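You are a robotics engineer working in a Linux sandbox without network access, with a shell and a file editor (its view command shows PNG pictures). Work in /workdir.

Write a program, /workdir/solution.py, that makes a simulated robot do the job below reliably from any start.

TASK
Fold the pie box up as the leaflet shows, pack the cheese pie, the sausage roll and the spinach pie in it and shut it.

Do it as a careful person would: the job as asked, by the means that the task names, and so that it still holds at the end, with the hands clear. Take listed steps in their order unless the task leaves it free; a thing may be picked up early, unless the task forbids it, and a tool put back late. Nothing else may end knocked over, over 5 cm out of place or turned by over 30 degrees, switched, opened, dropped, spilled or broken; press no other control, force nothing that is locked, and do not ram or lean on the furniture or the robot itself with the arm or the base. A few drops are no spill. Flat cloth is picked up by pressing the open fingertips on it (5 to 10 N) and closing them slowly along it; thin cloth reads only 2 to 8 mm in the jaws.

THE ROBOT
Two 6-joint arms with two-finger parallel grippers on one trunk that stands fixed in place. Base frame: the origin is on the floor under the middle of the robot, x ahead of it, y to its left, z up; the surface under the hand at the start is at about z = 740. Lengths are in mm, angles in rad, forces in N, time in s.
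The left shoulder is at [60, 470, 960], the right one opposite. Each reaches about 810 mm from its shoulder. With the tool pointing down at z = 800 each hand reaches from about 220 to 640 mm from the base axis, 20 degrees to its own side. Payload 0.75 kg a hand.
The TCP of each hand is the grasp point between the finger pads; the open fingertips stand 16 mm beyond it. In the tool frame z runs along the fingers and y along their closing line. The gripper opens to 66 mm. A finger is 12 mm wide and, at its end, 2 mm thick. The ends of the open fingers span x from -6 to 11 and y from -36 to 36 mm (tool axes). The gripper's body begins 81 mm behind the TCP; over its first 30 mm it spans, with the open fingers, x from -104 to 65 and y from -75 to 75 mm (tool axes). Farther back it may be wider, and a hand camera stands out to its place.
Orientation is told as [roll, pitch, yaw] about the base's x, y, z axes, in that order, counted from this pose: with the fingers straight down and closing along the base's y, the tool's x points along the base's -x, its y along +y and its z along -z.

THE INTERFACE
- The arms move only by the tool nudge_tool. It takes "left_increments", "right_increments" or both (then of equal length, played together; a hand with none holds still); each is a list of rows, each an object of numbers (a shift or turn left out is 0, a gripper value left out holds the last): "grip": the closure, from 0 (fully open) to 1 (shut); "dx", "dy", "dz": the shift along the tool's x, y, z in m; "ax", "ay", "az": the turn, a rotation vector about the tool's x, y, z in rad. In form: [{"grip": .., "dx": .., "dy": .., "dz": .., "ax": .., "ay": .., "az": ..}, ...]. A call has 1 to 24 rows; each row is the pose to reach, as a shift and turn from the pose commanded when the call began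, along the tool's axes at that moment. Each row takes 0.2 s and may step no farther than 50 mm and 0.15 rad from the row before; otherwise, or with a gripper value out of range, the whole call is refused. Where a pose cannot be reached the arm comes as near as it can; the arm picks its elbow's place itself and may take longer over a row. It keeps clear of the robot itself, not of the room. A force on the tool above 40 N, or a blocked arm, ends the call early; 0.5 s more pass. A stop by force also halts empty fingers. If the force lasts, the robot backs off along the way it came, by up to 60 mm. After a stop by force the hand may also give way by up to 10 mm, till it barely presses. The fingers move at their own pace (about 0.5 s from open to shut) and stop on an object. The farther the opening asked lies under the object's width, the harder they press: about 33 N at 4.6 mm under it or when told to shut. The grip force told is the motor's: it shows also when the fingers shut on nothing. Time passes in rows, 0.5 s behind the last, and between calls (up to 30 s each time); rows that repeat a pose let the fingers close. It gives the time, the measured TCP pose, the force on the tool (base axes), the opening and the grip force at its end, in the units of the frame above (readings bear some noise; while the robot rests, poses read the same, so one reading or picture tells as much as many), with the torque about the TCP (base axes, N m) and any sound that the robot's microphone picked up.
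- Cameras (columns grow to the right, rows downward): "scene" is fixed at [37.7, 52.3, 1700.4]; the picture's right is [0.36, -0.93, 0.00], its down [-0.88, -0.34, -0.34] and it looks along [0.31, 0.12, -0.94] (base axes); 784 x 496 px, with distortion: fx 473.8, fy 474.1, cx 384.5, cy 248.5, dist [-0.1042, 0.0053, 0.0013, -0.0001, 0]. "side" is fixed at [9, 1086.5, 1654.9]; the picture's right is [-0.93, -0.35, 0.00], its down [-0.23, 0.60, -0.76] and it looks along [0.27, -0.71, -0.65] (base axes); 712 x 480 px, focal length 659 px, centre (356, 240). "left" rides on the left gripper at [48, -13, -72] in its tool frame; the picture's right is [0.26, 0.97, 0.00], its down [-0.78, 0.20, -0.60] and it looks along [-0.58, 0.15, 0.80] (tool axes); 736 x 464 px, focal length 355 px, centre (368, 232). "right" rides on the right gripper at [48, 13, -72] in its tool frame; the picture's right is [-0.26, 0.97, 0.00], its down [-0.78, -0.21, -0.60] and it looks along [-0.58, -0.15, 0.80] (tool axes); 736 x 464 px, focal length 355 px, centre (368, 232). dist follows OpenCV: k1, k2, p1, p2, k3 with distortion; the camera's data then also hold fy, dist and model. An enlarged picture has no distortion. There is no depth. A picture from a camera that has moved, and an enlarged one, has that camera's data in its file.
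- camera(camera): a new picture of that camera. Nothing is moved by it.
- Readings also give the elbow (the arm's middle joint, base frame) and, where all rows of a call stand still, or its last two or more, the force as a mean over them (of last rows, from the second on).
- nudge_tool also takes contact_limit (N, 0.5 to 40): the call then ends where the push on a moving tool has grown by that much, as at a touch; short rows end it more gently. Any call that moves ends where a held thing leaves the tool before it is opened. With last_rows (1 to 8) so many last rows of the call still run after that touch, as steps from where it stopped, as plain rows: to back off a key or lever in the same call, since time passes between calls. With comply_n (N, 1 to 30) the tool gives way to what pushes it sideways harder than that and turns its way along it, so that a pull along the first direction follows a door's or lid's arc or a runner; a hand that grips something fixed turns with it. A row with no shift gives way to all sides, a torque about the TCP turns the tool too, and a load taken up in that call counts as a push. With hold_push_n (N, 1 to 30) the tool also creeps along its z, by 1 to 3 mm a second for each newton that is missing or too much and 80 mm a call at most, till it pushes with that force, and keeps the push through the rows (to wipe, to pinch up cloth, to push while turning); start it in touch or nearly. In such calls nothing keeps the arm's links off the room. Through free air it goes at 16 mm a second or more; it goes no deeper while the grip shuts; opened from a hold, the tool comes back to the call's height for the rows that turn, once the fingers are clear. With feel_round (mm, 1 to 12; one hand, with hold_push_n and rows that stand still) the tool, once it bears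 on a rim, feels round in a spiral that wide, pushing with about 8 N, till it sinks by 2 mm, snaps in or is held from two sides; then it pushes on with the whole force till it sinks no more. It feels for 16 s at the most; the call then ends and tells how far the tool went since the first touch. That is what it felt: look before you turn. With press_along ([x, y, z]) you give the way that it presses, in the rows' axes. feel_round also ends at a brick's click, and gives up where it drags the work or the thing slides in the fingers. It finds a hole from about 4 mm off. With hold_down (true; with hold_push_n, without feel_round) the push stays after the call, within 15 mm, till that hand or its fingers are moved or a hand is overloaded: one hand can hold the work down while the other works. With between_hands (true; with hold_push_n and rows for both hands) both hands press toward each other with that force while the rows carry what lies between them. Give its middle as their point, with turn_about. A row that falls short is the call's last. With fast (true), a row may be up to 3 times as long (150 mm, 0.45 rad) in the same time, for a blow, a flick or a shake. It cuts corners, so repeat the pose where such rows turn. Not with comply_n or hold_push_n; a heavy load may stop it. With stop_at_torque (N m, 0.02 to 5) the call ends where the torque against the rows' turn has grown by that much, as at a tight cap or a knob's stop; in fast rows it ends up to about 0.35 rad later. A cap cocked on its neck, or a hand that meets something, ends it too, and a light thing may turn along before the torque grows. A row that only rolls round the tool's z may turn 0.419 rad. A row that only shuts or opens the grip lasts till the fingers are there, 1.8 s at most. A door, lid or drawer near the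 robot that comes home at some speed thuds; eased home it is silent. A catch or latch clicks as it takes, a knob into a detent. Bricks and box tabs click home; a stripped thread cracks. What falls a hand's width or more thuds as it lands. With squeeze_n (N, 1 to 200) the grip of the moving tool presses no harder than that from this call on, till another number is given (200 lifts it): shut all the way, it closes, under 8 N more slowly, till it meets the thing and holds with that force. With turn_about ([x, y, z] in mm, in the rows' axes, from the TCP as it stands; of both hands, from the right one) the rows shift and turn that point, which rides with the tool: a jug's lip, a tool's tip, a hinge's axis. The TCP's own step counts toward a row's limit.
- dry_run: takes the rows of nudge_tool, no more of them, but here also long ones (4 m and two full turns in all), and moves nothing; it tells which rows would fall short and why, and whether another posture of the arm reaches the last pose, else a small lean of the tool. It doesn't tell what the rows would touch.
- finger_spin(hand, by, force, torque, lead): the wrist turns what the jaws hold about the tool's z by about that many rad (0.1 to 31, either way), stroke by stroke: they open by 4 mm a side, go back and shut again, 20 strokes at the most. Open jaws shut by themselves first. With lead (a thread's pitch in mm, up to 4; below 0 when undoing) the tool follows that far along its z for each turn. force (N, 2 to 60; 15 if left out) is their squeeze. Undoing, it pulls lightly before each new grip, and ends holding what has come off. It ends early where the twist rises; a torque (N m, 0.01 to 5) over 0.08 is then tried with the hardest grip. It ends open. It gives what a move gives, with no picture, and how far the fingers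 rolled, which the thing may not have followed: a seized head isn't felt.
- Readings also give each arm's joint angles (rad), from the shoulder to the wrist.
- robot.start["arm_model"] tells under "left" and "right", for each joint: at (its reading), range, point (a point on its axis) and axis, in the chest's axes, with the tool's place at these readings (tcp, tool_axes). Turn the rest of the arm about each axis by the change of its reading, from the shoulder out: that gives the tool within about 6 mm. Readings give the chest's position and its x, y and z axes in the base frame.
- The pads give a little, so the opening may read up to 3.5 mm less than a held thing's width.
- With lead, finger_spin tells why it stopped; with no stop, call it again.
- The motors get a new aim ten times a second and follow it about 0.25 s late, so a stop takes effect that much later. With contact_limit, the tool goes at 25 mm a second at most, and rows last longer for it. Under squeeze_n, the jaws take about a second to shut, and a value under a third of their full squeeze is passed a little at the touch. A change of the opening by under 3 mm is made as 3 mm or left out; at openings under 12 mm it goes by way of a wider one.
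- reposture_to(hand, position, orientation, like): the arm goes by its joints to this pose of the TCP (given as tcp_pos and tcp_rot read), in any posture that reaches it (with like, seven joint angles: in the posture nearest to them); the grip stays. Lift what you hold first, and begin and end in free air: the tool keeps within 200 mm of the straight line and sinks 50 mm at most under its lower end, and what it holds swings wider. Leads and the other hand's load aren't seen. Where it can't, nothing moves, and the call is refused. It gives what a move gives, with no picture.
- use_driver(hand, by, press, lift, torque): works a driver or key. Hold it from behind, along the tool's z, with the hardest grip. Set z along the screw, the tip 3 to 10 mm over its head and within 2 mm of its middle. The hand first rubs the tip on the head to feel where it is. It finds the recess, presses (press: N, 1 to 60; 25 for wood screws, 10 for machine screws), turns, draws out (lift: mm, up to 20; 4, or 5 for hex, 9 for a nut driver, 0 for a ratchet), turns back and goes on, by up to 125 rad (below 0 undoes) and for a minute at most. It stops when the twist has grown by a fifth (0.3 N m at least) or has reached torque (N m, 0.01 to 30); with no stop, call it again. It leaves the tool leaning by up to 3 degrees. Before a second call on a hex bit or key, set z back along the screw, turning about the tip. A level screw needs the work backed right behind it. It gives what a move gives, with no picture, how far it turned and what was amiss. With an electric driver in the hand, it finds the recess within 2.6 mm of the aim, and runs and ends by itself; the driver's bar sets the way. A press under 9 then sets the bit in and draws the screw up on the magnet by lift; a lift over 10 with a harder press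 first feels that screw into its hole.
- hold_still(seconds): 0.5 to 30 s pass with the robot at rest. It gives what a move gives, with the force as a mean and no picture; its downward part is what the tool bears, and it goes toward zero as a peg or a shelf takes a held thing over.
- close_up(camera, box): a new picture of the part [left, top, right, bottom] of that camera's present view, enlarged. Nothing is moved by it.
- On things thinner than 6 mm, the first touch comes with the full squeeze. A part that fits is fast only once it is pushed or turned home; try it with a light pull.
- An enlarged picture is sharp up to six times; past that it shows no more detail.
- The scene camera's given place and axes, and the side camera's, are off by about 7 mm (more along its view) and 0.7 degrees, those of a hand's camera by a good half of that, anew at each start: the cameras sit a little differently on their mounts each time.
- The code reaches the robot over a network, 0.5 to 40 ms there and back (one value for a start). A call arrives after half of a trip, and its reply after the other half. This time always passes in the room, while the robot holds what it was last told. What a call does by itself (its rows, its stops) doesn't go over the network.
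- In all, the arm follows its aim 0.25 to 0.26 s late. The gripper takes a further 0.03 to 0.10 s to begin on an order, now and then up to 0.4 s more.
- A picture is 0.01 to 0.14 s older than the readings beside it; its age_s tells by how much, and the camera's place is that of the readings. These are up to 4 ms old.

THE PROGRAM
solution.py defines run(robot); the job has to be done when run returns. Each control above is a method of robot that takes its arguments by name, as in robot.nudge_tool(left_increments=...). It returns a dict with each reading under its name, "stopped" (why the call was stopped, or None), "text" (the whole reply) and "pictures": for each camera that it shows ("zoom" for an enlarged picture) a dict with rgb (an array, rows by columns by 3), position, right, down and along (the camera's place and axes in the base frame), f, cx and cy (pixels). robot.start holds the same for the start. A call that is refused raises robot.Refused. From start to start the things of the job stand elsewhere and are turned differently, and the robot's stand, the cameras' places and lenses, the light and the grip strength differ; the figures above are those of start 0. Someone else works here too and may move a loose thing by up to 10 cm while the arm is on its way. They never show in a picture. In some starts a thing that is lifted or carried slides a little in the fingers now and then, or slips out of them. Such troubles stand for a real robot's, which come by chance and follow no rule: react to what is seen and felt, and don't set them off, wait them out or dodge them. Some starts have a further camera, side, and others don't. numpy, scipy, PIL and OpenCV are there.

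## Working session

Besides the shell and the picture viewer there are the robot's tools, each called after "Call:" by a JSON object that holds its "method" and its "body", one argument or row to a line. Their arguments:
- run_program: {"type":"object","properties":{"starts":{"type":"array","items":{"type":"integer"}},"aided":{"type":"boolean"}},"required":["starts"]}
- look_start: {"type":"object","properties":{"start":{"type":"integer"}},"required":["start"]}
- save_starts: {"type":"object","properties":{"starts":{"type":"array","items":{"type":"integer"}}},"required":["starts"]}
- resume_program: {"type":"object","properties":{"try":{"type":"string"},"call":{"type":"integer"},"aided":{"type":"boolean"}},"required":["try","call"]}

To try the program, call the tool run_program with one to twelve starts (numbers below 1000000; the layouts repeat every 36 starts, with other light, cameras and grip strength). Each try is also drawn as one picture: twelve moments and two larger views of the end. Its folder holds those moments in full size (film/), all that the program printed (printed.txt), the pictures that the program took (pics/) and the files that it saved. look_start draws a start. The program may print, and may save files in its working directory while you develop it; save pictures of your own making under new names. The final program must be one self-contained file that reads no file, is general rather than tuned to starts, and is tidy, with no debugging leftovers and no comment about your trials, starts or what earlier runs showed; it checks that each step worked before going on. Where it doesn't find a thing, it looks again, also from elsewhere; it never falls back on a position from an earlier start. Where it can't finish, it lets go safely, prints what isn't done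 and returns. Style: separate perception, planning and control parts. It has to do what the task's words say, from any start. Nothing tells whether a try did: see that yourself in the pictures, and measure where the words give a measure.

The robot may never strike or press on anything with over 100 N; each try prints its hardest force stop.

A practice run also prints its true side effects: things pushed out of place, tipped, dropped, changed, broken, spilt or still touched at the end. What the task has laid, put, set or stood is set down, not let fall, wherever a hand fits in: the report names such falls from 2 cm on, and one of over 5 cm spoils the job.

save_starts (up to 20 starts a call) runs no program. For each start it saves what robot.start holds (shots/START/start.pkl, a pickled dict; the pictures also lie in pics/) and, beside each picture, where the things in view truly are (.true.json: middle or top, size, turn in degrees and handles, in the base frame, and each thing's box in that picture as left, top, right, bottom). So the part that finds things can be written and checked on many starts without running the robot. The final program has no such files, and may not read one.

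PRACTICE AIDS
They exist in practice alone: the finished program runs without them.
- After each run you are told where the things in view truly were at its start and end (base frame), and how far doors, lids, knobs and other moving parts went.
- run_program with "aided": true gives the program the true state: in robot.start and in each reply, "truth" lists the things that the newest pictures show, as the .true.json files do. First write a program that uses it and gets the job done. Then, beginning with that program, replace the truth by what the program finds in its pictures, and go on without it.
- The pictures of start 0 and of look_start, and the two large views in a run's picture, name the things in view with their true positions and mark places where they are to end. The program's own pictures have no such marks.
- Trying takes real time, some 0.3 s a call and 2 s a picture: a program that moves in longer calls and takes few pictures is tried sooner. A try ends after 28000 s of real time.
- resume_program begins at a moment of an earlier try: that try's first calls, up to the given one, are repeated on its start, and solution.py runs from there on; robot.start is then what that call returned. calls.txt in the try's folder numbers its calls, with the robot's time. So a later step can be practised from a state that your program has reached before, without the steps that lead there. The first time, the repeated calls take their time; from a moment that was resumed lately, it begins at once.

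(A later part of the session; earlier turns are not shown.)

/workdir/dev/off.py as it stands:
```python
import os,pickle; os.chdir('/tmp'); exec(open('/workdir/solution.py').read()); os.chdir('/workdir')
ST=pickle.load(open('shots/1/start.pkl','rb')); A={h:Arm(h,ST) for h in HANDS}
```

```bash
cd /workdir; cat src/g2_eyes.py src/d_space.py; cat dev/showlook.py; cat dev/hook.py
```

```text
def camera_pose(picture):
    return Pose(picture["position"], nearest_rotation(np.array([picture[key] for key in ("right", "down", "along")]).T))


class Eyes:
    """Takes the pictures and finds the things in them."""

    def __init__(self, motion, world):
        self.motion, self.arms, self.world = motion, motion.arms, world
        self.pictures = dict(motion.robot.start["pictures"])
        for name in ("scene",) + HANDS:
            if name not in self.pictures:
                self.pictures[name] = motion.robot.camera(camera=name)["pictures"][name]
        self.scene = camera_pose(self.pictures["scene"])

    def enlarged(self, camera, box=None):
        height, width = self.pictures[camera]["rgb"].shape[:2]
        reply = self.motion.robot.close_up(camera=camera, box=[int(edge) for edge in box or (0, 0, width, height)])
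        return reply["pictures"]["zoom"]

    def view(self, picture, pose, focus, slack):
        return View(picture, pose, focus, slack, self.world.leaflet.p[0] + 15 if self.world.leaflet else 2000)

    def overhead(self, focus, margin=40, slack=0.7):
        """The scene camera's view of some points."""
        picture = self.pictures["scene"]
        local = self.scene.inverse()(focus)
        pixels = local[:, :2] / local[:, 2:] * picture["f"] + (picture["cx"], picture["cy"])
        size = np.array(picture["rgb"].shape[1::-1])
        low, high = pixels.min(0), pixels.max(0)
        half = size / 2 * min(1.0, np.max((high - low + 2 * margin * picture["f"] / local[:, 2].mean()) / size))
        middle = np.clip((low + high) / 2, half, size - half)
        return self.view(self.enlarged("scene", [*(middle - half), *(middle + half)]), self.scene, focus, slack)

    def lens(self, hand, picture):
        """Where a picture says that a hand's camera sits on the tool."""
        return self.arms[hand].nominal(self.arms[hand].q).inverse() @ camera_pose(picture)

    def from_hand(self, hand, focus, slack=1.5):
        arm, picture = self.arms[hand], self.enlarged(hand)
        view = self.view(picture, arm.pose() @ self.lens(hand, picture) @ arm.mount, focus, slack)
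        view.lens = self.lens(hand, picture)
        return view

    def faces(self, hand, point):
        """Whether a point is near and before a hand's camera."""
        local = self.arms[hand].pose().inverse()(point) - LENS
        return norm(local) < 380 and unit(local) @ vec(-0.58, 0, 0.81) > 0.6

    def table(self, hand=None):
        """A view of the whole table, by the scene camera or a hand's, which need not be calibrated yet."""
        corners = np.array([(x, y, TABLE) for x in (200, 720) for y in (-450, 550)])
        return self.from_hand(hand, corners, 25) if hand else self.overhead(corners, slack=12)

    def box(self, guesses, pose_doubt, doubts, pivot):
        """The best fit of the box, starting from each guess at it."""
        focus = np.vstack(outlines(guesses[0]))
        views = [self.overhead(focus, 25 + 1.5 * pose_doubt[0])]
        views += [self.from_hand(hand, focus) for hand in HANDS if self.faces(hand, guesses[0].pose((0, 0, 30)))]
        fits = [Fit(views, box, pose_doubt, doubts, pivot).solve() for box in guesses]
        return max(fits, key=lambda fit: fit.cover(fit.x))

    def sight_blank(self, hand, box):
        """What a hand's camera makes of the flat blank, for calibrating; None if it isn't seen well."""
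        view = self.from_hand(hand, np.vstack(outlines(box)), 0)
        fit = Fit([view], box, floating(25, 5), {}).solve()
        if fit.agreement < 0.75 or fit.matched < 50:
            return None
        return self.arms[hand].q.copy(), view.lens, Sighting(fit, 0.9)


OPEN = 66.0
LENS = vec(48, 0, -72)
PAST_FINGERS = unit((-0.27, 0, 0.96))
OTHER = {"left": "right", "right": "left"}
ROOM = {"table": block(170, 900, -900, 900, 700, TABLE, 3000), "deck": block(-400, 184, -800, 800, 760, 838, 25),
        "left arm's stand": block(-40, 130, 385, 555, 838, 1040, 200),
        "right arm's stand": block(-40, 130, -555, -385, 838, 1040, 200)}
FOREARM = block(-32, 32, -32, 32, -20, 320, 40)


@lru_cache(None)
def gripper_parts(width):
    """The parts of the gripper in its tool frame."""
    parts = {}
    for name, s in (("plus", 1), ("minus", -1)):
        def cut(x0, x1, y0, y1, back):
            return (x0, x1, *sorted((s * (width / 2 + y0), s * (width / 2 + y1))), TIP[2] - back)

        parts[name + " finger"] = frustum(cut(-24, 21, 4.5, 28, 53), cut(-4.5, 8.5, 0, 2, 0), 12)
        parts[name + " knuckle"] = frustum(cut(-36, 27, 0, 32, 92), cut(-24, 21, 0, 28, 53))
    for name, (x0, x1, y, near, far) in {"rail": (-40, 26, 75, 92, 118), "camera": (26, 62, 25, 84, 112),
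                                         "housing": (-117, -30, 23, 108, 158), "wrist": (-32, 32, 32, 118, 230)}.items():
        parts[name] = block(x0, x1, -y, y, TIP[2] - far, TIP[2] - near, 25)
    return parts


def arm_parts(arm, q, width):
    pose = arm.pose(q)
    parts = {name: part.placed(pose) for name, part in gripper_parts(round(width)).items()}
    joints = arm.chain(q)[2]
    wrist = pose.p - WRIST * pose.R[:, 2]
    z = unit(joints[3] - wrist)
    x = unit(np.cross(z, UP))
    parts["forearm"] = FOREARM.placed(Pose(wrist, np.stack([x, np.cross(z, x), z], 1)))
    return parts


def tool_pose(point, lean, tilt, spin, tip=TIP):
    """The pose that puts a fingertip at the point, the tool's top tilted toward the azimuth lean (all in degrees).

    With no spin, the finger on the tool's +y side is the lower one.
    """
    outward = vec(np.cos(rad(lean)), np.sin(rad(lean)), 0)
    z = -outward * np.sin(rad(tilt)) - UP * np.cos(rad(tilt))
    y = outward * np.cos(rad(tilt)) - UP * np.sin(rad(tilt))
    R = np.stack([np.cross(y, z), y, z], 1) @ turn((0, 0, rad(spin)))
    return Pose(point - R @ tip, R)


class Space:
    """What stands around one arm, to tell how clear of it a posture is."""

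    def __init__(self, arm, things, box=None):
        self.arm = arm
        solids = {**ROOM, **things}
        for name, frame in (box.frames() if box else {}).items():
            if frame(PANELS[name].corners)[:, 2].max() > TABLE + 5:
                solids[name] = PANELS[name].solid.placed(frame)
        self.solids = Solids(solids)

    def nearest(self, q, width, touch=()):
        """The least gap with its part and thing. The fingers may meet what is named in touch."""
        parts = Solids(arm_parts(self.arm, q, width))
        gaps = parts.gaps(self.solids)
        for j, name in enumerate(self.solids.names):
            if name in touch:
                gaps[[part.endswith("finger") for part in parts.names], j] = 99
            elif name.startswith("other"):
                gaps[:, j] -= 10
        i, j = np.unravel_index(gaps.argmin(), gaps.shape)
        return float(gaps[i, j]), parts.names[i], self.solids.names[j]

    def gap(self, q, width, touch=()):
        return self.nearest(q, width, touch)[0]

    def stride(self, a, b):
        """Roughly how far any part of the hand goes from one posture to the other."""
        return norm((b - a) * (550, 550, 400, 170, 230, 120))

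    def route(self, start, goal, width, margin=25):
        """Postures to swing through from start to goal, or None."""
        ends = [(q, min(self.gap(q, width) - 2, margin)) for q in (start, goal)]
        least = min([margin] + [gap + 10 for _, gap in ends])
        nodes, known = [start, goal], {}

        def clear(a, b):
            count = 1 + int(self.stride(a, b) / 18)
            for i in sorted(range(1, count), key=lambda i: -(i & -i)):
                q = a + (b - a) * i / count
                if self.gap(q, width) < min([margin] + [gap + 0.15 * self.stride(q, end) for end, gap in ends]):
                    return False
            return True

        for batch in self.waypoints(start, goal):
            nodes += [q for q in batch if q is not None and self.gap(q, width) > least]
            cost = np.array([[self.stride(a, b) + 60 for b in nodes] for a in nodes])
            while True:
                for (i, j), free in known.items():
                    cost[i, j] = cost[j, i] = cost[i, j] * free
                lengths, before = dijkstra(cost, indices=0, return_predecessors=True)
                if not np.isfinite(lengths[1]):
                    break
                path = [1]
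                while path[0] != 0:
                    path.insert(0, before[path[0]])
                for i, j in zip(path, path[1:]):
                    if (i, j) not in known:
                        known[i, j] = known[j, i] = clear(nodes[i], nodes[j])
                    if not known[i, j]:
                        break
                else:
                    return [nodes[i] for i in path[1:]]
        return None

    def waypoints(self, start, goal):
        """Ever more postures that a route may go by."""
        arm = self.arm
        yield []
        batch = [arm.home if start[4] > 0 else arm.gate(True)]
        for q in (start, goal):
            pose = arm.pose(q)
            back, inward = -pose.R[:, 2], unit((arm.shoulder - pose.p) * (1, 1, 0))
            for shift in (50 * back, 110 * back, 60 * UP, 130 * UP, 200 * UP + 50 * inward, 290 * UP + 110 * inward,
                          110 * back + 110 * UP, 200 * back + 30 * UP, 130 * UP + 150 * arm.side * vec(0, 1, 0)):
                batch.append(arm.solve(pose + shift, q, slack=0.5))
        yield batch
        chance = np.random.default_rng(0)
        for spread in (0.12, 0.25):
            steps = chance.normal(0, spread, (2, 15, 6)) * (1, 1, 1, 1.5, 1.5, 2) - vec(0, spread, 0, 0, 0, 0)
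            yield [np.clip(q + step, *arm.comfort(q)) for q, some in zip((start, goal), steps) for step in some]
import sys
exec(open('/workdir/dev/looks.py').read())
spec,n=sys.argv[1],int(sys.argv[2])
L=[L for L in looks(spec) if L['n']==n][0]
P,V=views(L); ims=[]
for p,v in zip(P,V):
    im=p['rgb'][...,::-1].copy()
    for key,col in (('got',(0,0,255)),('truth',(0,255,0))):
        if key=='truth' and len(sys.argv)<4: continue
        if not L[key]: continue
        e=Edges(unraw(L[key]),v)
        for px,o in zip(v.project(e.points),e.outer): cv2.circle(im,tuple(np.int32(px)),1,col if o else (255,0,0),-1)
    ims.append(cv2.resize(im,None,fx=700/im.shape[1],fy=700/im.shape[1],interpolation=cv2.INTER_AREA))
H=max(i.shape[0] for i in ims); ims=[np.vstack([i,np.zeros((H-i.shape[0],700,3),np.uint8)]) for i in ims]
while len(ims)%2 and len(ims)>1: ims.append(ims[0]*0)
cv2.imwrite('/tmp/look.png',np.vstack([np.hstack(ims[i:i+2]) for i in range(0,len(ims),2)]))

# ---------------------------------------------------------------- dev hook
import pickle, time, os, traceback
np.set_printoptions(precision=1, suppress=True, linewidth=200)
_LOG=open('log.txt','w')
def log(*a):
    _LOG.write(' '.join(str(x) for x in a)+'\n'); _LOG.flush()
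TN={'front wall':'front','back wall':'back','lid':'lid','tuck flap':'tuck'}
for _s in('left','right'): TN.update({_s+' front ear':_s+' front ear',_s+' back ear':_s+' back ear',_s+' outer wall':_s+' outer',_s+' wall top':_s+' top',_s+' inner wall':_s+' inner',_s+' lid wing':_s+' wing'})
SH={n:{'front':'FW','back':'BW','lid':'LID','tuck':'TK'}.get(n) or ''.join(w[0] for w in n.split()).upper() for n in PANELS}
class T: box=None; ang={}; mid={}; pies={}; n=0; looks=[]; pics=[]; mute=set(); cpu=0
def fv(v): return '[%s]'%' '.join('%.0f'%x for x in v)
def note_truth(r):
    pts={}
    for t in r.get('truth') or []:
        n=t['name']
        if n=='pie box': T.box=on_table(*t['centre'][:2],rad(t['yaw'])); T.tilt=t['tilt']; pts['floor']=t['centre']
        elif n[8:] in TN and n.startswith('pie box'): T.ang[TN[n[8:]]]=t['now']; pts[TN[n[8:]]]=t['centre']
        elif n in PASTRIES or n=='pastry tray': T.pies[n]=t
    if 'floor' in pts and T.tilt>1:
        F=own_frames(T.ang); k=[n for n in pts if n in('floor','front','back','lid','tuck','left outer','right outer','left wing','right wing')]
        mid=lambda n:(PANELS[n].corners.min(0)+PANELS[n].corners.max(0))/2
        A=np.array([F[n](mid(n)) for n in k]); B=np.array([pts[n] for n in k],float)
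        if len(k)>3:
            R=Rotation.align_vectors(B-B.mean(0),A-A.mean(0))[0].as_matrix(); T.box=Pose(np.array(pts['floor'])-R@UP,R)
def tbox(): return Box(T.box,T.ang)
def st(b,thr=3.5):
    tl=deg(np.arccos(min(1,b.pose.R[2,2])))
    return 'box(%.0f,%.0f,%.0f)%s '%(*b.pose.p[:2],deg(b.yaw),' z%.0f tilt%.0f'%(b.pose.p[2]-TABLE,tl) if tl>1 else '')+' '.join('%s=%.0f'%(SH[n],a) for n,a in b.angles.items() if abs(a)>thr and not(n in T.mute and abs(a-90)<4))
def pies():
    return ' '.join('%s%s/%d/%d'%(k[:2],fv(T.box.inverse()(t['centre'])),(t['yaw']-deg(Box(T.box).yaw)+90)%180-90,t['tilt']) for k,t in T.pies.items() if k in PASTRIES and norm(T.box.inverse()(t['centre']))<130)
class Proxy:
    def __init__(s,r): s.r=r; s.start=r.start; s.Refused=r.Refused; note_truth(r.start)
    def __getattr__(s,n):
        def f(**k):
            r=getattr(s.r,n)(**k); T.n+=1; note_truth(r); s.job.trace(n,k,r); return r
        return f
_View=View.__init__
def _view(s,picture,pose,focus,slack,far):
    _View(s,picture,pose,focus,slack,far); s.meta=dict(far=far,n=T.n,p=pose.p,R=pose.R,focus=np.array(focus),slack=slack,f=picture['f'],cx=picture['cx'],cy=picture['cy']); T.pics.append(s.meta)
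View.__init__=_view
_eb=Eyes.box
def _s(s,*a): T.fit=_eb(s,*a); return T.fit
Eyes.box=_s
raw=lambda b:(b.pose.p,b.pose.R,dict(b.angles))
class Dev(Job):
    TRIES=2
    def __init__(s,robot):
        p=Proxy(robot); p.job=s; s.trace=lambda *a:None; super().__init__(p); del s.trace; s.last=''
    def trace(s,n,k,r):
        if n not in('nudge_tool','reposture_to','hold_still'): return
        snd=[l[:110] for l in r['text'].split('\n') if any(x in l for x in('sound','heard','out of reach'))]
        now=st(tbox()) if T.box else ''
        if T.box and T.ang.get('back',0)<10 and 'pastry tray' in T.pies: t=T.pies['pastry tray']; now+=' tray%s/%d/%d'%(fv(t['centre']),t['yaw'],t['tilt'])
        pk=getattr(s,'step','').startswith('pack') and T.pies.get(s.step[9:]) if 'right_increments' in k else None
        if pk:
            a=s.hands.arms['right']; tp=a.pose(np.array(r['right_joint angles'])[JOINTS]); log('    #%d pk w%.0f F%s in tool %s z%.0f yaw%.0f tilt%.0f'%(T.n,r['right_width'],fv(r['right_contact_force']),fv(tp.inverse()(pk['centre'])),pk['centre'][2]-TABLE,pk['yaw'],pk['tilt']),fv(T.box.inverse()(tp(TIP))),pies())
        if now!=s.last or snd or r['stopped']:
            o=[]
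            for h in HANDS:
                if h+'_increments' in k:
                    a=s.hands.arms[h]; q=np.array(r[h+'_joint angles'])[JOINTS]; B=T.box or s.box.pose
                    o.append('%s%s w%.0f F%s'%(h[0],fv(B.inverse()(a.pose(q)(TIP))),r[h+'_width'],fv(B.R.T@r[h+'_contact_force'])))
            log('    #%d t%.0f'%(T.n,r['time_s']),*o,now,(r['stopped'] or '')[:90],*snd); s.last=now
    def perceive(s,guesses,pose_doubt,doubts,pivot):
        box=guesses[0]; T.pics=[]; t=time.process_time(); err=None
        if TRUTH:
            fit=s.eyes.box(guesses,pose_doubt,doubts,pivot); b=fit.box; ag='ag%.2f/%d'%(fit.agreement,fit.matched)
        else:
            ag=''
            try: b=super().perceive(guesses,pose_doubt,doubts,pivot); ag="ag%.2f/%d"%(T.fit.agreement,T.fit.matched)
            except Trouble as e: b=box; err=e
        if T.box:
            tb=tbox(); d=tb.pose.inverse()@b.pose; e=['%s%+.0f'%(SH[n],b.angles[n]-a) for n,a in tb.angles.items() if abs(b.angles[n]-a)>4]
            log('  look #%d v%d %s %.1fs d%s r%s'%(T.n,len(T.pics),ag,time.process_time()-t,fv(d.p),fv(deg(turn_vector(d.R)))),*e,'LOST' if err else '')
        else: log('  look #%d'%T.n,st(b),'LOST' if err else '')
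        T.looks.append(dict(pics=list(T.pics),prior=raw(box),pose_doubt=pose_doubt,doubts=doubts,pivot=pivot,truth=raw(tbox()) if T.box else None,step=s.step,got=raw(b),pies=dict(T.pies),arms={h:(a.pose().p,a.pose().R,s.hands.width(h)) for h,a in s.hands.arms.items()},holds=list(s.holds),q={h:a.q.copy() for h,a in s.hands.arms.items()}))
        if err: raise err
        return tbox() if TRUTH else b
    def spot(s,hand,poses):
        r=super().spot(hand,poses); o=[]
        for name in poses:
            t=T.pies.get(name); p=r.get(name)
            if t and p:
                inb=in_box(s.box.pose.inverse()@p); A,B=(s.box.pose,T.box) if inb else (Pose(),Pose())
                o.append('%s %s %+.0f'%(name[:2],fv((A.inverse()(p.p)-B.inverse()(t['centre']))[:2]),0 if name[1]=='p' else (deg(Box(p).yaw)-t['yaw']+90)%180-90))
            else: o.append(name[:2]+' unseen')
        log('  spot #%d'%T.n,*o); return r
    def inspect_packing(s,hand,name,place):
        super().inspect_packing(hand,name,place); log('  packed',pies() if T.box else '')
    def attempt(s,name,step,creases):
        s.step=name; log('== %s  #%d t%.0f cpu%.0f'%(name,T.n,s.hands.reply['time_s'],time.process_time()),st(tbox()) if T.box else '',pies() if T.box else '')
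        if STOP and name.startswith(STOP): raise StopIteration
        def g():
            try: step()
            except Exception as e: log('!! %s: %s'%(name,e),'<'.join(f.name for f in traceback.extract_tb(e.__traceback__)[:0:-1])); raise
        super().attempt(name,g,creases)
        T.mute|={n for n in PANELS if any(n.startswith(x) and 'wing' not in n for x in s.locked)}
        if name.startswith('find'):
            for h,a in s.hands.arms.items(): log('  cal',h,deg(a.offsets),a.mount.p,a.stand(a.shoulder)-a.shoulder)
            if T.box and s.box: d=T.box.inverse()@s.box.pose; log('  blank err',d.p,deg(turn_vector(d.R)),'leaflet',s.world.leaflet.p,'tray',s.world.tray and s.world.tray.p,list(s.world.pastries))
        s.states=getattr(s,'states',{}); h=s.hands
        s.states[T.n]=pickle.dumps(pack_state((s.world,s.holds,dict(s.tabs),s.surveyed,s.eyes.scene,h.aim,h.goal,h.way,h.sure,{k:(a.offsets,a.mount,a.stand) for k,a in h.arms.items()})))
        pickle.dump(dict(looks=T.looks,states=s.states),open('rec.pkl','wb'))
def pack_state(x):
    if isinstance(x,dict): return {k:pack_state(v) for k,v in x.items()}
    if isinstance(x,(tuple,list)): return type(x)(pack_state(v) for v in x)
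    if isinstance(x,(Pose,Box,World,Hold)): return {'__c':type(x).__name__,**pack_state(vars(x))}
    return x
def unpack_state(x):
    if isinstance(x,dict):
        d={k:unpack_state(v) for k,v in x.items() if k!='__c'}
        if '__c' not in x: return d
        o=object.__new__(globals()[x['__c']]); o.__dict__.update(d); return o
    return type(x)(unpack_state(v) for v in x) if isinstance(x,(tuple,list)) else x
def run(robot):
    j=Dev(robot)
    if STATE:
        h=j.hands; w,j.holds,tabs,j.surveyed,j.eyes.scene,h.aim,h.goal,h.way,h.sure,cal=unpack_state(pickle.loads(STATE[1])); j.world.__dict__.update(vars(w)); T.n=STATE[0]; j.tabs.update(tabs if isinstance(tabs,dict) else dict.fromkeys(tabs,2))
        for k,a in h.arms.items(): a.offsets,a.mount,a.stand=cal[k]
        T.ang=dict(j.angles); j.eyes.table(); j.step='resume'
    try: j.run()
    except StopIteration: pass
    log('END t%.0f cpu%.0f'%(j.hands.reply['time_s'],time.process_time()),st(tbox()) if T.box else '',pies() if T.box else '')
```

```bash
cd /workdir; python3 dev/showlook.py 83:57 160; ./lg 83:57 | head -90
```

```text
runs/083_start57
== find the things  #0 t0 cpu1 box(425,272,-82)  
  cal left [ 0.1 -0.2  0.2 -0.4  2.2 -4.3] [-1.1  1.6 -4.2] [ 0.3 -0.   2.3]
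  cal right [ 0.1  0.  -0.   0.6  0.5  0.1] [2.4 0.7 3.7] [-0.4 -0.4 -0.4]
  blank err [-1.1 -7.5  0. ] [0.  0.  0.2] leaflet [721.  272.2 740. ] tray [455. -57. 740.] ['sausage roll', 'cheese pie', 'spinach pie']
== raise the back wall  #38 t81 cpu10 box(425,272,-82)  
  look #42 v2 ag0.96/437 0.6s d[-1 -8 -0] r[-0 -0 0] 
  look #49 v2 ag0.93/431 0.7s d[1 -7 -0] r[-0 0 0] 
  look #53 v2 ag0.93/434 0.6s d[1 -7 -0] r[-0 0 0] 
  look #63 v1 ag0.98/389 0.6s d[2 -7 -0] r[-0 0 0] 
  look #73 v2 ag0.98/470 0.8s d[2 -7 -0] r[-0 -0 0] 
  look #80 v2 ag0.93/511 0.8s d[2 -6 -0] r[-0 -0 -0] 
  look #84 v2 ag0.94/524 0.6s d[2 -6 -0] r[-0 -0 -0] 
  look #94 v1 ag0.94/363 0.5s d[3 -7 -0] r[-0 0 -0] 
  look #104 v2 ag0.96/499 0.6s d[2 -7 -0] r[-0 -0 -0] 
  look #111 v2 ag0.92/457 0.9s d[2 -7 -0] r[-0 -0 1] 
  look #115 v2 ag0.93/462 0.7s d[2 -7 -0] r[-0 -0 1] 
  look #125 v1 ag0.94/364 0.5s d[2 -7 -0] r[-0 0 -0] 
  look #135 v2 ag0.94/469 0.7s d[2 -7 -0] r[-0 -0 -0] 
  look #142 v2 ag0.93/468 0.9s d[2 -7 -0] r[-0 -0 0] 
  look #146 v2 ag0.93/466 0.7s d[2 -7 -0] r[-0 -0 0] 
  look #160 v5 ag0.18/87 5.1s d[2 -8 0] r[-0 0 0] 
  look #170 v2 ag0.94/454 0.6s d[2 -7 -0] r[-0 0 0] 
  look #177 v2 ag0.93/441 0.6s d[1 -7 0] r[-0 0 -0] 
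  look #183 v2 ag0.92/406 0.6s d[1 -7 -0] r[-0 -0 -0] 
  look #188 v2 ag0.87/356 0.5s d[1 -7 -0] r[-0 -0 -0] 
  look #197 v2 ag0.90/430 0.9s d[1 -7 -0] r[-0 -0 -0] 
  look #205 v2 ag0.94/535 0.5s d[1 -7 -0] r[-0 0 -0] 
  look #213 v2 ag0.71/384 0.9s d[3 -6 3] r[2 -2 -0] RFE-4 
  look #224 v1 ag0.98/352 0.7s d[3 -6 -0] r[-0 -0 1] 
== raise the front wall  #224 t397 cpu69 box(418,274,-114) BW=87 RBE=-8 
  look #229 v3 ag0.98/418 0.8s d[3 -6 -0] r[-0 -0 1] 
  look #235 v3 ag0.97/410 0.7s d[3 -6 -0] r[-0 -0 1] 
  look #245 v3 ag0.95/463 1.1s d[3 -6 -0] r[0 -0 1] 
  look #252 v2 ag0.97/561 0.7s d[3 -6 -0] r[-0 -0 -0] 
  look #260 v2 ag0.96/550 1.0s d[4 -6 -2] r[-0 -0 0] FW-10 LFE+5 
  look #270 v1 ag0.97/351 0.6s d[3 -6 -0] r[-0 -0 -0] 
== fold the right back ear in  #270 t478 cpu76 box(418,272,-115) FW=85 BW=80 RBE=-8 
  look #273 v2 ag0.99/443 0.7s d[3 -6 -0] r[-0 -0 -0] 
  look #279 v2 ag0.89/357 0.6s d[1 -6 -2] r[-0 -1 0] 
  look #292 v3 ag0.93/476 1.3s d[2 -6 -2] r[-0 0 -0] 
== fold the right front ear in  #292 t517 cpu80 box(393,160,-101) z41 tilt16 FW=89 BW=67 LT=7 LI=6 RBE=96 
  look #304 v3 ag0.92/481 1.2s d[1 -6 -2] r[-0 0 -0] 
== raise the right side  #304 t541 cpu81 box(392,159,-101) z41 tilt16 FW=89 BW=67 LT=7 LI=6 RFE=88 RBE=96 
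  look #308 v2 ag0.92/370 0.8s d[1 -7 -1] r[1 -0 0] 
  look #322 v3 ag0.92/588 1.4s d[1 -6 -2] r[0 -0 0] 
== set the back wall upright  #322 t578 cpu84 box(377,144,-92) z32 tilt12 FW=88 BW=67 LT=5 LI=5 RFE=88 RBE=96 RO=48 
  look #326 v2 ag0.89/361 0.6s d[0 -6 -1] r[-0 -0 0] 
  look #330 v2 ag0.92/441 0.6s d[0 -6 -0] r[-0 -0 0] 
  look #334 v2 ag0.80/396 0.5s d[-0 -7 -0] r[-0 -0 0] 
  look #343 v2 ag0.96/508 0.6s d[0 -7 -0] r[0 -0 -0] RBE+5 
== roll and lock the right side  #343 t608 cpu87 box(379,164,-83) FW=85 BW=87 RFE=87 RBE=89 RO=46 
  look #347 v2 ag0.92/411 0.6s d[1 -6 -0] r[-0 -0 -0] 
  look #371 v3 ag0.98/320 0.7s d[0 -6 -0] r[-1 0 -0] 
== fold the left back ear in  #371 t652 cpu90 box(382,163,-83) FW=90 BW=87 
  look #377 v2 ag0.98/319 0.4s d[-1 -6 0] r[-0 0 -0] 
  look #393 v3 ag0.94/411 1.1s d[-0 -6 0] r[0 -0 0] 
== fold the left front ear in  #393 t692 cpu92 box(383,162,-83) FW=90 BW=88 LBE=94 
  look #405 v3 ag0.95/390 1.0s d[-0 -6 -0] r[0 -0 1] 
== raise the left side  #405 t716 cpu93 box(383,162,-83) FW=90 BW=88 LFE=91 LBE=94 
  look #410 v2 ag0.96/347 0.7s d[-1 -6 -0] r[-1 1 0] 
  look #424 v3 ag0.93/564 1.2s d[0 -7 -1] r[-1 1 0] 
== roll and lock the left side  #424 t754 cpu96 box(400,144,-85) z22 tilt12 FW=90 BW=88 LFE=91 LBE=94 LO=46 
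  look #428 v2 ag0.98/310 0.4s d[-2 -6 -1] r[-0 -0 1] 
  look #448 v3 ag0.98/265 0.4s d[-1 -6 -0] r[-0 -1 0] 
== pack the cheese pie  #448 t787 cpu98 box(413,149,-73) FW=90 BW=88 
  look #455 v2 ag0.96/324 0.3s d[-1 -6 -0] r[-0 -0 0] 
  look #461 v2 ag0.86/250 0.4s d[-7 -2 0] r[0 0 0] 
  look #465 v1 ag0.98/282 0.2s d[-6 -2 -0] r[-0 -0 0] 
  spot #468 ch [-5 0] +2
  spot #471 ch [-5 0] +0
  look #480 v2 ag0.89/265 0.3s d[-6 -2 -0] r[0 -0 0] 
  look #488 v2 ag0.98/396 0.3s d[-6 -2 -0] r[-0 -0 0] 
  spot #489 ch [-0 -2] +0
  packed ch[-37 -21 12]/89/0
== pack the sausage roll  #489 t852 cpu107 box(356,84,-3) FW=89 BW=89 ch[-37 -21 12]/89/0
  spot #493 sa [-5 1] +0
  spot #496 sa [-5 1] +0
  look #504 v2 ag0.87/306 0.3s d[-6 -2 -0] r[-0 -0 0] 
  look #512 v2 ag0.99/402 0.3s d[-6 -2 -0] r[0 -0 0] 
  spot #513 ch [-0 -2] +0 sa [1 2] +3
  packed ch[-37 -21 12]/89/0 sa[34 34 13]/1/0
== pack the spinach pie  #513 t887 cpu109 box(356,84,-3) FW=89 BW=89 ch[-37 -21 12]/89/0 sa[34 34 13]/1/0
  spot #517 sp [-6 2] +0
  spot #520 sp [-6 1] +0
  look #529 v2 ag0.92/279 0.3s d[-6 -2 0] r[0 -0 0] 
  look #537 v2 ag0.98/397 0.3s d[-6 -2 -0] r[0 -0 0] 
  spot #538 ch [0 -1] +0 sa [1 2] +3 sp [0 -3] +0
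  packed ch[-37 -21 12]/89/0 sa[34 34 13]/1/0 sp[36 -17 12]/4/0
== fold the lid's left wing  #538 t928 cpu111 box(356,84,-3) FW=89 BW=89 ch[-37 -21 12]/89/0 sa[34 34 13]/1/0 sp[36 -17 12]/4/0
```

View /tmp/look.png

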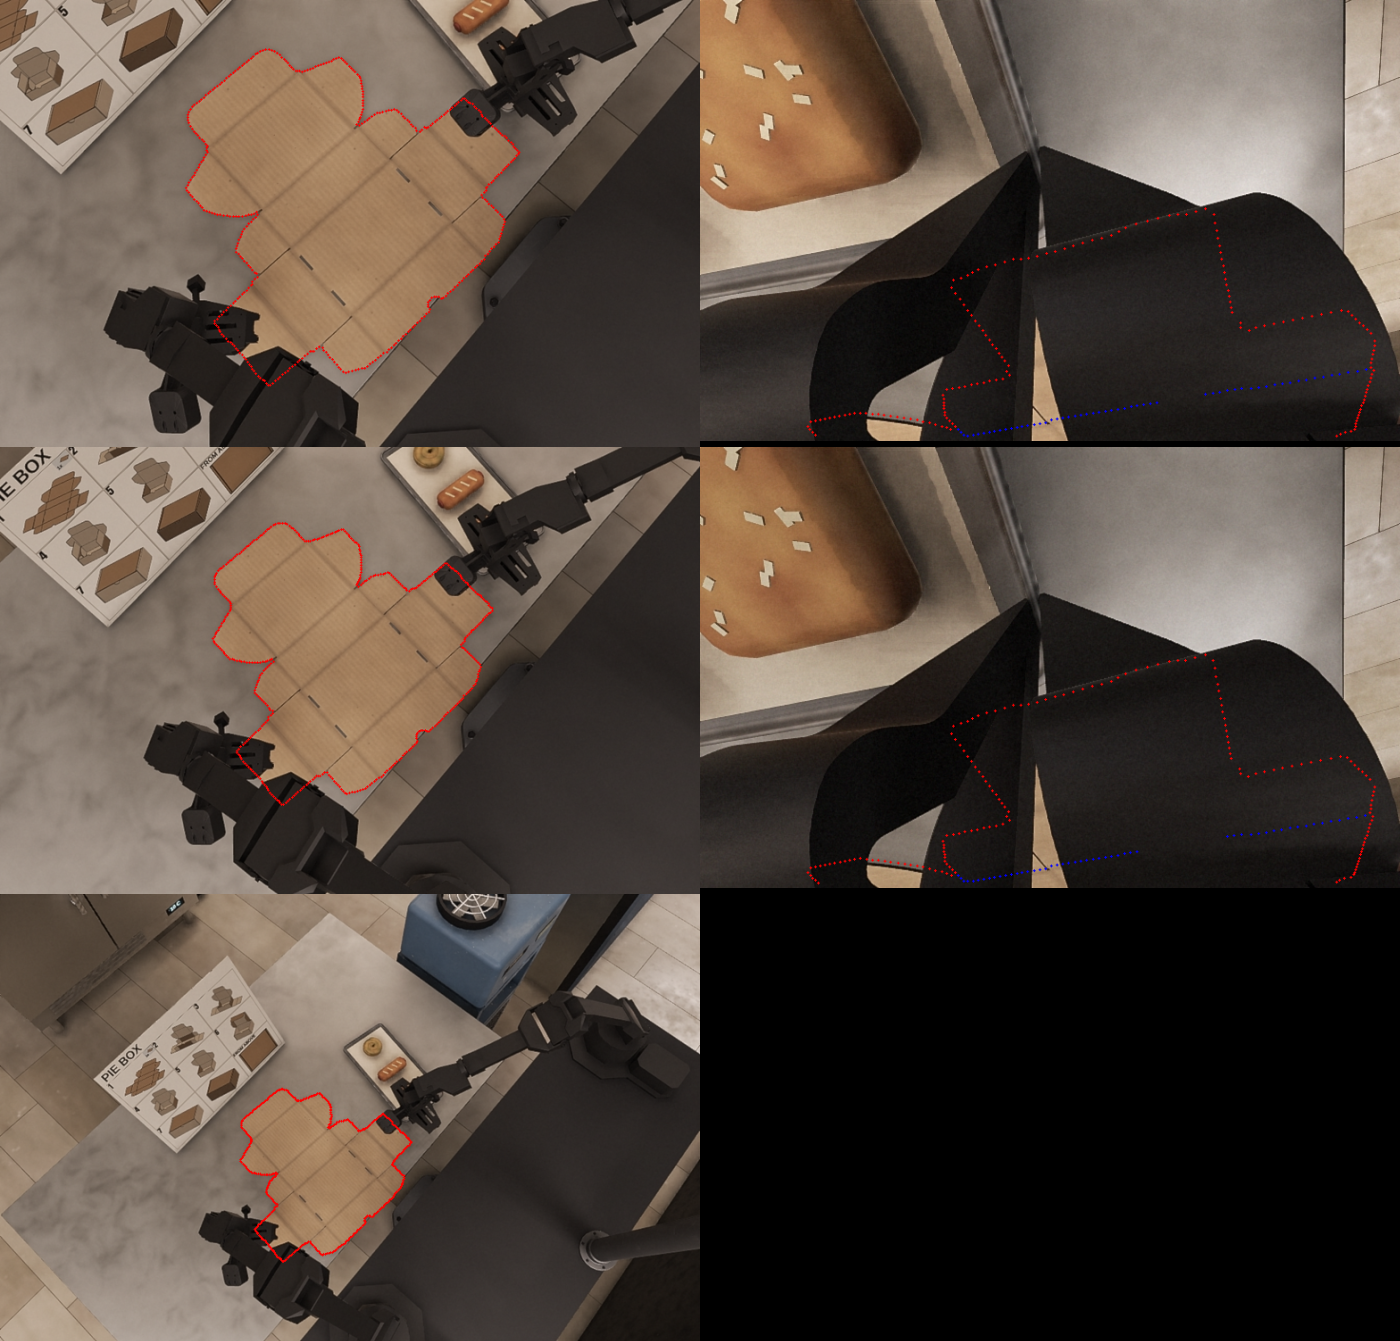

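```bash
cd /workdir; sed -n 1,75p runs/083_start57/log.txt | cut -c1-190; cat /tmp/b1.txt
```

```text
== find the things  #0 t0 cpu1 box(425,272,-82)  
    #1 t3 l[-190 -70 278] w66 F[0 3 1] r[701 -194 279] w66 F[-1 2 0] box(425,272,-82)  
    #22 t47 r[176 -76 155] w66 F[7 -6 0] box(425,272,-82)  tray[463 -58 744]/-102/0 
  cal left [ 0.1 -0.2  0.2 -0.4  2.2 -4.3] [-1.1  1.6 -4.2] [ 0.3 -0.   2.3]
  cal right [ 0.1  0.  -0.   0.6  0.5  0.1] [2.4 0.7 3.7] [-0.4 -0.4 -0.4]
  blank err [-1.1 -7.5  0. ] [0.  0.  0.2] leaflet [721.  272.2 740. ] tray [455. -57. 740.] ['sausage roll', 'cheese pie', 'spinach pie']
== raise the back wall  #38 t81 cpu10 box(425,272,-82)  
  look #42 v2 ag0.96/437 0.6s d[-1 -8 -0] r[-0 -0 0] 
    #46 t112 l[-188 -7 4] w0 F[-1 1 10] r[107 -100 1] w0 F[0 -1 9] box(390,253,-92)  tray[463 -58 744]/-102/0 
    #47 t113 l[-191 -4 49] w0 F[-0 3 -3] r[116 -102 23] w0 F[-6 3 -3] box(384,250,-91)  tray[463 -58 744]/-102/0 
  look #49 v2 ag0.93/431 0.7s d[1 -7 -0] r[-0 0 0] 
  look #53 v2 ag0.93/434 0.6s d[1 -7 -0] r[-0 0 0] 
    #55 t118 r[220 -18 46] w38 F[8 -5 1] box(384,250,-91)  tray[461 -64 744]/-99/0 
    #57 t121 r[232 -18 3] w3 F[6 -3 3] box(388,259,-92)  tray[461 -61 744]/-101/0 
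    #58 t122 r[234 -19 11] w3 F[-2 1 -5] box(388,259,-92)  tray[458 -64 748]/-101/2 
    #60 t125 l[-185 -16 4] w0 F[0 -3 8] box(388,259,-92)  tray[458 -64 749]/-101/2 
    #61 t130 l[-191 -16 4] w0 F[-0 -2 11] box(391,292,-92)  tray[458 -63 750]/-101/3 
    #62 t131 l[-190 -17 53] w0 F[-0 3 -2] box(390,292,-92)  tray[458 -63 750]/-102/3 
  look #63 v1 ag0.98/389 0.6s d[2 -7 -0] r[-0 0 0] 
    #64 t133 r[264 -19 4] w3 F[-2 1 6] box(390,292,-92)  tray[459 -62 744]/-102/0 
    #65 t135 r[264 -19 3] w38 F[-1 0 -1] box(390,292,-92)  tray[459 -63 744]/-102/0 
  look #73 v2 ag0.98/470 0.8s d[2 -7 -0] r[-0 -0 0] 
    #77 t165 l[-181 -6 4] w0 F[-2 1 9] r[211 -59 1] w0 F[4 0 10] box(355,246,-102)  tray[459 -63 744]/-102/0 
    #78 t166 l[-180 -5 48] w0 F[-1 3 -2] r[220 -62 33] w0 F[-4 1 -3] box(351,246,-101)  tray[459 -63 744]/-102/0 
  look #80 v2 ag0.93/511 0.8s d[2 -6 -0] r[-0 -0 -0] 
  look #84 v2 ag0.94/524 0.6s d[2 -6 -0] r[-0 -0 -0] 
    #86 t173 r[213 48 46] w38 F[-1 1 1] box(351,246,-101)  tray[457 -70 744]/-99/0 
    #88 t176 r[226 47 3] w3 F[2 -2 3] box(355,259,-101)  tray[456 -63 744]/-101/0 
    #89 t177 r[231 46 11] w3 F[-4 1 -5] box(355,259,-101)  tray[454 -66 748]/-102/2 
    #90 t177 l[-180 -9 11] w0 F[0 -3 2] box(355,259,-101)  tray[454 -67 749]/-102/2 
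    #91 t180 l[-180 -9 4] w0 F[1 -4 10] box(355,259,-101)  tray[454 -66 749]/-102/3 
    #92 t184 l[-186 -10 4] w0 F[-2 -3 9] box(361,293,-100)  tray[454 -66 750]/-102/3 
  look #94 v1 ag0.94/363 0.5s d[3 -7 -0] r[-0 0 -0] 
    #95 t188 r[262 44 3] w3 F[-2 0 1] box(361,293,-100)  tray[455 -65 744]/-102/0 
    #96 t189 r[263 43 3] w37 F[6 -2 4] box(361,293,-100)  tray[455 -66 744]/-102/0 
  look #104 v2 ag0.96/499 0.6s d[2 -7 -0] r[-0 -0 -0] 
    #108 t219 l[-183 -9 4] w0 F[-1 -3 11] r[211 -43 2] w0 F[4 -1 8] box(358,258,-97)  tray[455 -66 744]/-102/0 
    #109 t220 l[-186 -14 48] w0 F[-1 1 -1] r[218 -45 33] w0 F[-3 2 -3] box(357,255,-97)  tray[455 -66 744]/-102/0 
  look #111 v2 ag0.92/457 0.9s d[2 -7 -0] r[-0 -0 1] 
  look #115 v2 ag0.93/462 0.7s d[2 -7 -0] r[-0 -0 1] 
    #119 t229 r[230 25 3] w3 F[-3 2 5] box(357,255,-97)  tray[455 -67 744]/-102/0 
    #120 t230 r[233 24 12] w3 F[-7 3 -5] box(357,255,-97)  tray[452 -70 749]/-102/3 
    #123 t236 l[-197 -8 4] w0 F[-2 -0 10] box(359,271,-96)  tray[452 -70 750]/-102/3 
  look #125 v1 ag0.94/364 0.5s d[2 -7 -0] r[-0 0 -0] 
    #126 t239 r[247 20 3] w3 F[-1 2 5] box(359,271,-96)  tray[452 -69 744]/-102/0 
  look #135 v2 ag0.94/469 0.7s d[2 -7 -0] r[-0 -0 -0] 
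    #139 t260 l[-188 -7 4] w0 F[-1 -1 10] r[207 -46 2] w0 F[7 -3 10] box(357,254,-96)  tray[452 -69 744]/-102/0 
    #140 t261 l[-188 -11 49] w0 F[-1 2 -2] r[213 -49 34] w0 F[-4 3 -3] box(356,253,-96)  tray[452 -69 744]/-102/0 
  look #142 v2 ag0.93/468 0.9s d[2 -7 -0] r[-0 -0 0] 
  look #146 v2 ag0.93/466 0.7s d[2 -7 -0] r[-0 -0 0] 
    #151 t272 r[251 -10 11] w3 F[-2 2 -4] box(356,253,-96)  tray[451 -72 748]/-102/2 
    #152 t273 l[-193 -7 10] w0 F[-0 -3 2] box(356,253,-96)  tray[451 -71 748]/-102/2 
    #153 t275 l[-193 -6 4] w0 F[-0 -4 9] box(356,253,-96)  tray[451 -71 749]/-102/2 
    #154 t278 l[-199 -9 4] w0 F[-2 -1 9] box(359,268,-96)  tray[451 -71 749]/-102/2 
  look #160 v5 ag0.18/87 5.1s d[2 -8 0] r[-0 0 0] 
    #161 t286 r[264 -13 3] w3 F[7 -4 4] box(359,268,-96)  tray[450 -70 744]/-102/0 
  look #170 v2 ag0.94/454 0.6s d[2 -7 -0] r[-0 0 0] 
    #174 t306 l[-187 -10 4] w0 F[1 -2 12] r[112 -96 1] w0 F[5 -2 7] box(355,252,-97)  tray[450 -70 744]/-102/0 
    #175 t308 l[-190 -9 51] w0 F[-0 3 -3] r[118 -98 27] w0 F[-8 2 -2] box(353,249,-96)  tray[450 -70 744]/-102/0 
  look #177 v2 ag0.93/441 0.6s d[1 -7 0] r[-0 0 -0] 
  look #183 v2 ag0.92/406 0.6s d[1 -7 -0] r[-0 -0 -0] 
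  look #188 v2 ag0.87/356 0.5s d[1 -7 -0] r[-0 -0 -0] 
    #194 t334 l[-79 72 35] w66 F[-3 -4 1] box(353,249,-96) LBE=16 tray[450 -70 744]/-102/0 
  look #197 v2 ag0.90/430 0.9s d[1 -7 -0] r[-0 -0 -0] 
  look #205 v2 ag0.94/535 0.5s d[1 -7 -0] r[-0 0 -0] 
    #207 t358 l[-103 82 21] w44 F[-1 5 -3] box(352,248,-96) LBE=24 tray[450 -70 744]/-102/0 
    #208 t359 l[-105 78 20] w1 F[-0 5 0] box(353,251,-97) LBE=41 tray[450 -70 744]/-102/0 
    #209 t360 l[-104 80 19] w1 F[-0 5 -0] box(353,251,-96) LBE=41 tray[450 -70 744]/-102/0 
    #210 t362 l[-110 65 30] w1 F[-1 4 -2] box(352,250,-96) BW=42 LBE=24 
    #211 t365 l[-111 53 31] w1 F[0 -0 2] box(351,250,-96) BW=87 
  look #213 v2 ag0.71/384 0.9s d[3 -6 3] r[2 -2 -0] RFE-4 
    #214 t368 l[-110 51 31] w1 F[1 -4 3] box(433,259,-105) BW=88 
    #215 t371 l[-109 38 29] w1 F[-2 4 -3] box(434,258,-104) BW=134 LBE=-22 
    #216 t373 l[-109 35 23] w3 F[-1 4 1] box(432,256,-104) z3 tilt3 BW=145 LBE=-25 RBE=-8 
    #217 t383 box(430,256,-105) z7 tilt4 BW=148 LBE=-28 RBE=-20 
0 y276 ty43 views right 4 t763 cpu26
1 y167 ty-115 t702 cpu18
2 y156 ty-51 views right 4 t728 cpu20
3 y175 ty-6 views right 4 t760 cpu20
```

```bash
cd /workdir; cat fk fkb; sed -n 1,200p dev/fake.py 2>/dev/null | cut -c1-220; ls dev
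```

```text
#!/bin/bash
# fk N... : offline kinematic runs on two cores
export OMP_NUM_THREADS=1; a=(); b=(); i=0; for n in "$@"; do if ((i++%2)); then b+=($n); else a+=($n); fi; done
python3 dev/fake2.py ${a[@]} > /tmp/fa.txt 2>&1 & sleep 1; python3 dev/fake2.py ${b[@]} > /tmp/fb.txt 2>&1; wait; cat /tmp/fa.txt /tmp/fb.txt | cut -c1-${W:-260}
#!/bin/bash
# fkb OUT SEED N... : one-core offline batch with noise
export OMP_NUM_THREADS=1 N=1; o=$1; export S=$2; shift 2
nice python3 dev/fake2.py "$@" >> $o 2>&1
# kinematic stand-in for the robot: python3 dev/fake.py [x y yaw key=angle ...]
import sys
exec(open('dev/off.py').read())
class Fake:
    class Refused(Exception): pass
    def __init__(s,st,box):
        s.st=st; s.A={h:Arm(h,st) for h in HANDS}; s.q={h:s.A[h].home.copy() for h in HANDS}; s.w={h:66 for h in HANDS}; s.t=0; s.F={h:np.zeros(3) for h in HANDS}; s.box=box
        [setattr(a,'comfort',lambda q,a=a:a.limits.T) for a in s.A.values()]; s.cmd={h:s.A[h].nominal(s.q[h]-s.A[h].lag(s.q[h],0)) for h in HANDS}; s.start={**st,**s.rep()}; s.start['pictures']=st['pictures']
    def rep(s,text=''):
        r={'time_s':s.t,'stopped':None,'text':text,'pictures':{k:s.st['pictures']['scene'] for k in('scene','side','zoom','left','right')}}
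        for h in HANDS: r.update({h+'_joint angles':np.insert(s.q[h],2,0).tolist(),h+'_tcp_pos':s.A[h].nominal(s.q[h]).p,h+'_width':s.w[h],h+'_contact_force':s.F[h],h+'_finger_force':0})
        r['truth']=[{'name':'pie box','centre':s.box.pose.p,'yaw':deg(s.box.yaw),'tilt':0}]+[{'name':'pie box '+k,'now':s.box.angles[v]} for k,v in TN.items()]
        r['truth']+=[{'name':n,'centre':c,'yaw':54,'tilt':0} for n,c in(('cheese pie',(526,-306,754)),('sausage roll',(455,-255,755)),('spinach pie',(383,-203,754)))]
        return r
    def to(s,h,P):
        q=s.A[h].solve(P,s.q[h],slack=.02)
        if q is None: return h+' hand out of reach'
        q=q+s.A[h].lag(q,0); s.cmd[h]=P
        A=s.A[h]; tip=min((vec(2,y*s.w[h]/2,16) for y in(-1,1)),key=lambda t:A.nominal(q)(t)[2]); p=A.nominal(q)(tip); s.F[h]=np.zeros(3)
        if p[2]<TABLE+1:
            an=A.nominal(s.q[h])(tip); an[2]=TABLE+1; C=np.stack([A.nominal(A.loaded(q,e,tip))(tip)-p for e in np.eye(3)],1)
            for _ in range(60):
                F=np.linalg.solve(C,an-p)
                if norm(F[:2])<=1.3*F[2]: break
                an[:2]-=0.7*unit(F[:2])
            q=A.loaded(q,F,tip); s.F[h]=F
        s.q[h]=q; return ''
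    def nudge_tool(s,hold_push_n=None,**k):
        t=''
        for h in HANDS:
            c=s.cmd[h]
            for r in k.get(h+'_increments',[]):
                t+=s.to(h,c@Pose([1000*r[x] for x in('dx','dy','dz')],turn([r[x] for x in('ax','ay','az')]))); s.w[h]=66*(1-r['grip']) if 'grip' in r else s.w[h]
            if hold_push_n and h+'_increments' in k:
                P=s.A[h].nominal(s.q[h]); z=min(P((2,y*s.w[h]/2,16))[2] for y in(-1,1))
                if z<TABLE+22: s.to(h,s.cmd[h]+vec(0,0,TABLE+2-z))
        s.t+=0.5+0.2*len(k.get('left_increments') or k['right_increments']); return s.rep(t)
    def reposture_to(s,hand,position,orientation,like=None): s.t+=.7; s.q[hand]=np.array(like)[JOINTS]; return s.rep(s.to(hand,Pose(position,Rotation.from_euler('xyz',orientation).as_matrix()@FINGERS_DOWN)))
    def hold_still(s,seconds): s.t+=seconds; return s.rep()
    def camera(s,**k): return s.rep()
    close_up=camera
a=sys.argv[1:] or ['371','172','-96']
F=Fake(ST,Box(on_table(float(a[0]),float(a[1]),rad(float(a[2]))),{x.split('=')[0].replace('_',' '):float(x.split('=')[1]) for x in a[3:]}))
load_cal=lambda m,c:None
def expect(m,pose=None,**ang): F.box=Box(pose or F.box.pose,{**F.box.angles,**{k.replace('_',' '):v for k,v in ang.items()}}); m.reply['truth']=F.rep()['truth']
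_out=[]
log=lambda *a:_out.append(' '.join(str(x) for x in a))
run(F); print('\n'.join(l[:200] for l in _out[-int(os.environ.get('N',3)):]))
arr.py
cal1.pkl
cal1.py
cal2.py
cal3.py
cal_s1.py
dp.py
drags.py
e1.py
e10.py
e11.py
e12.py
e13.py
e14.py
e15.py
e16.py
e17.py
e18.py
e19.py
e2.py
e20.py
e21.py
e22.py
e23.py
e24.py
e25.py
e26.py
e3.py
e4.py
e5.py
e6.py
e7.py
e8.py
e9.py
ed.py
fake.py
fake2.py
final_081.py
handerr.py
hook.py
inbox.py
inbox2.py
kin.py
leaflets.json
lib0.py
lidfit.py
looks.py
mont.py
off.py
regress.py
showlook.py
sil.py
state.py
stiff.py
stiff2.py
stiff3.py
tops.py
trays.json
tsee.py
vis.py
why.py
x0.py
x1.py
x2.py
x3.py
```

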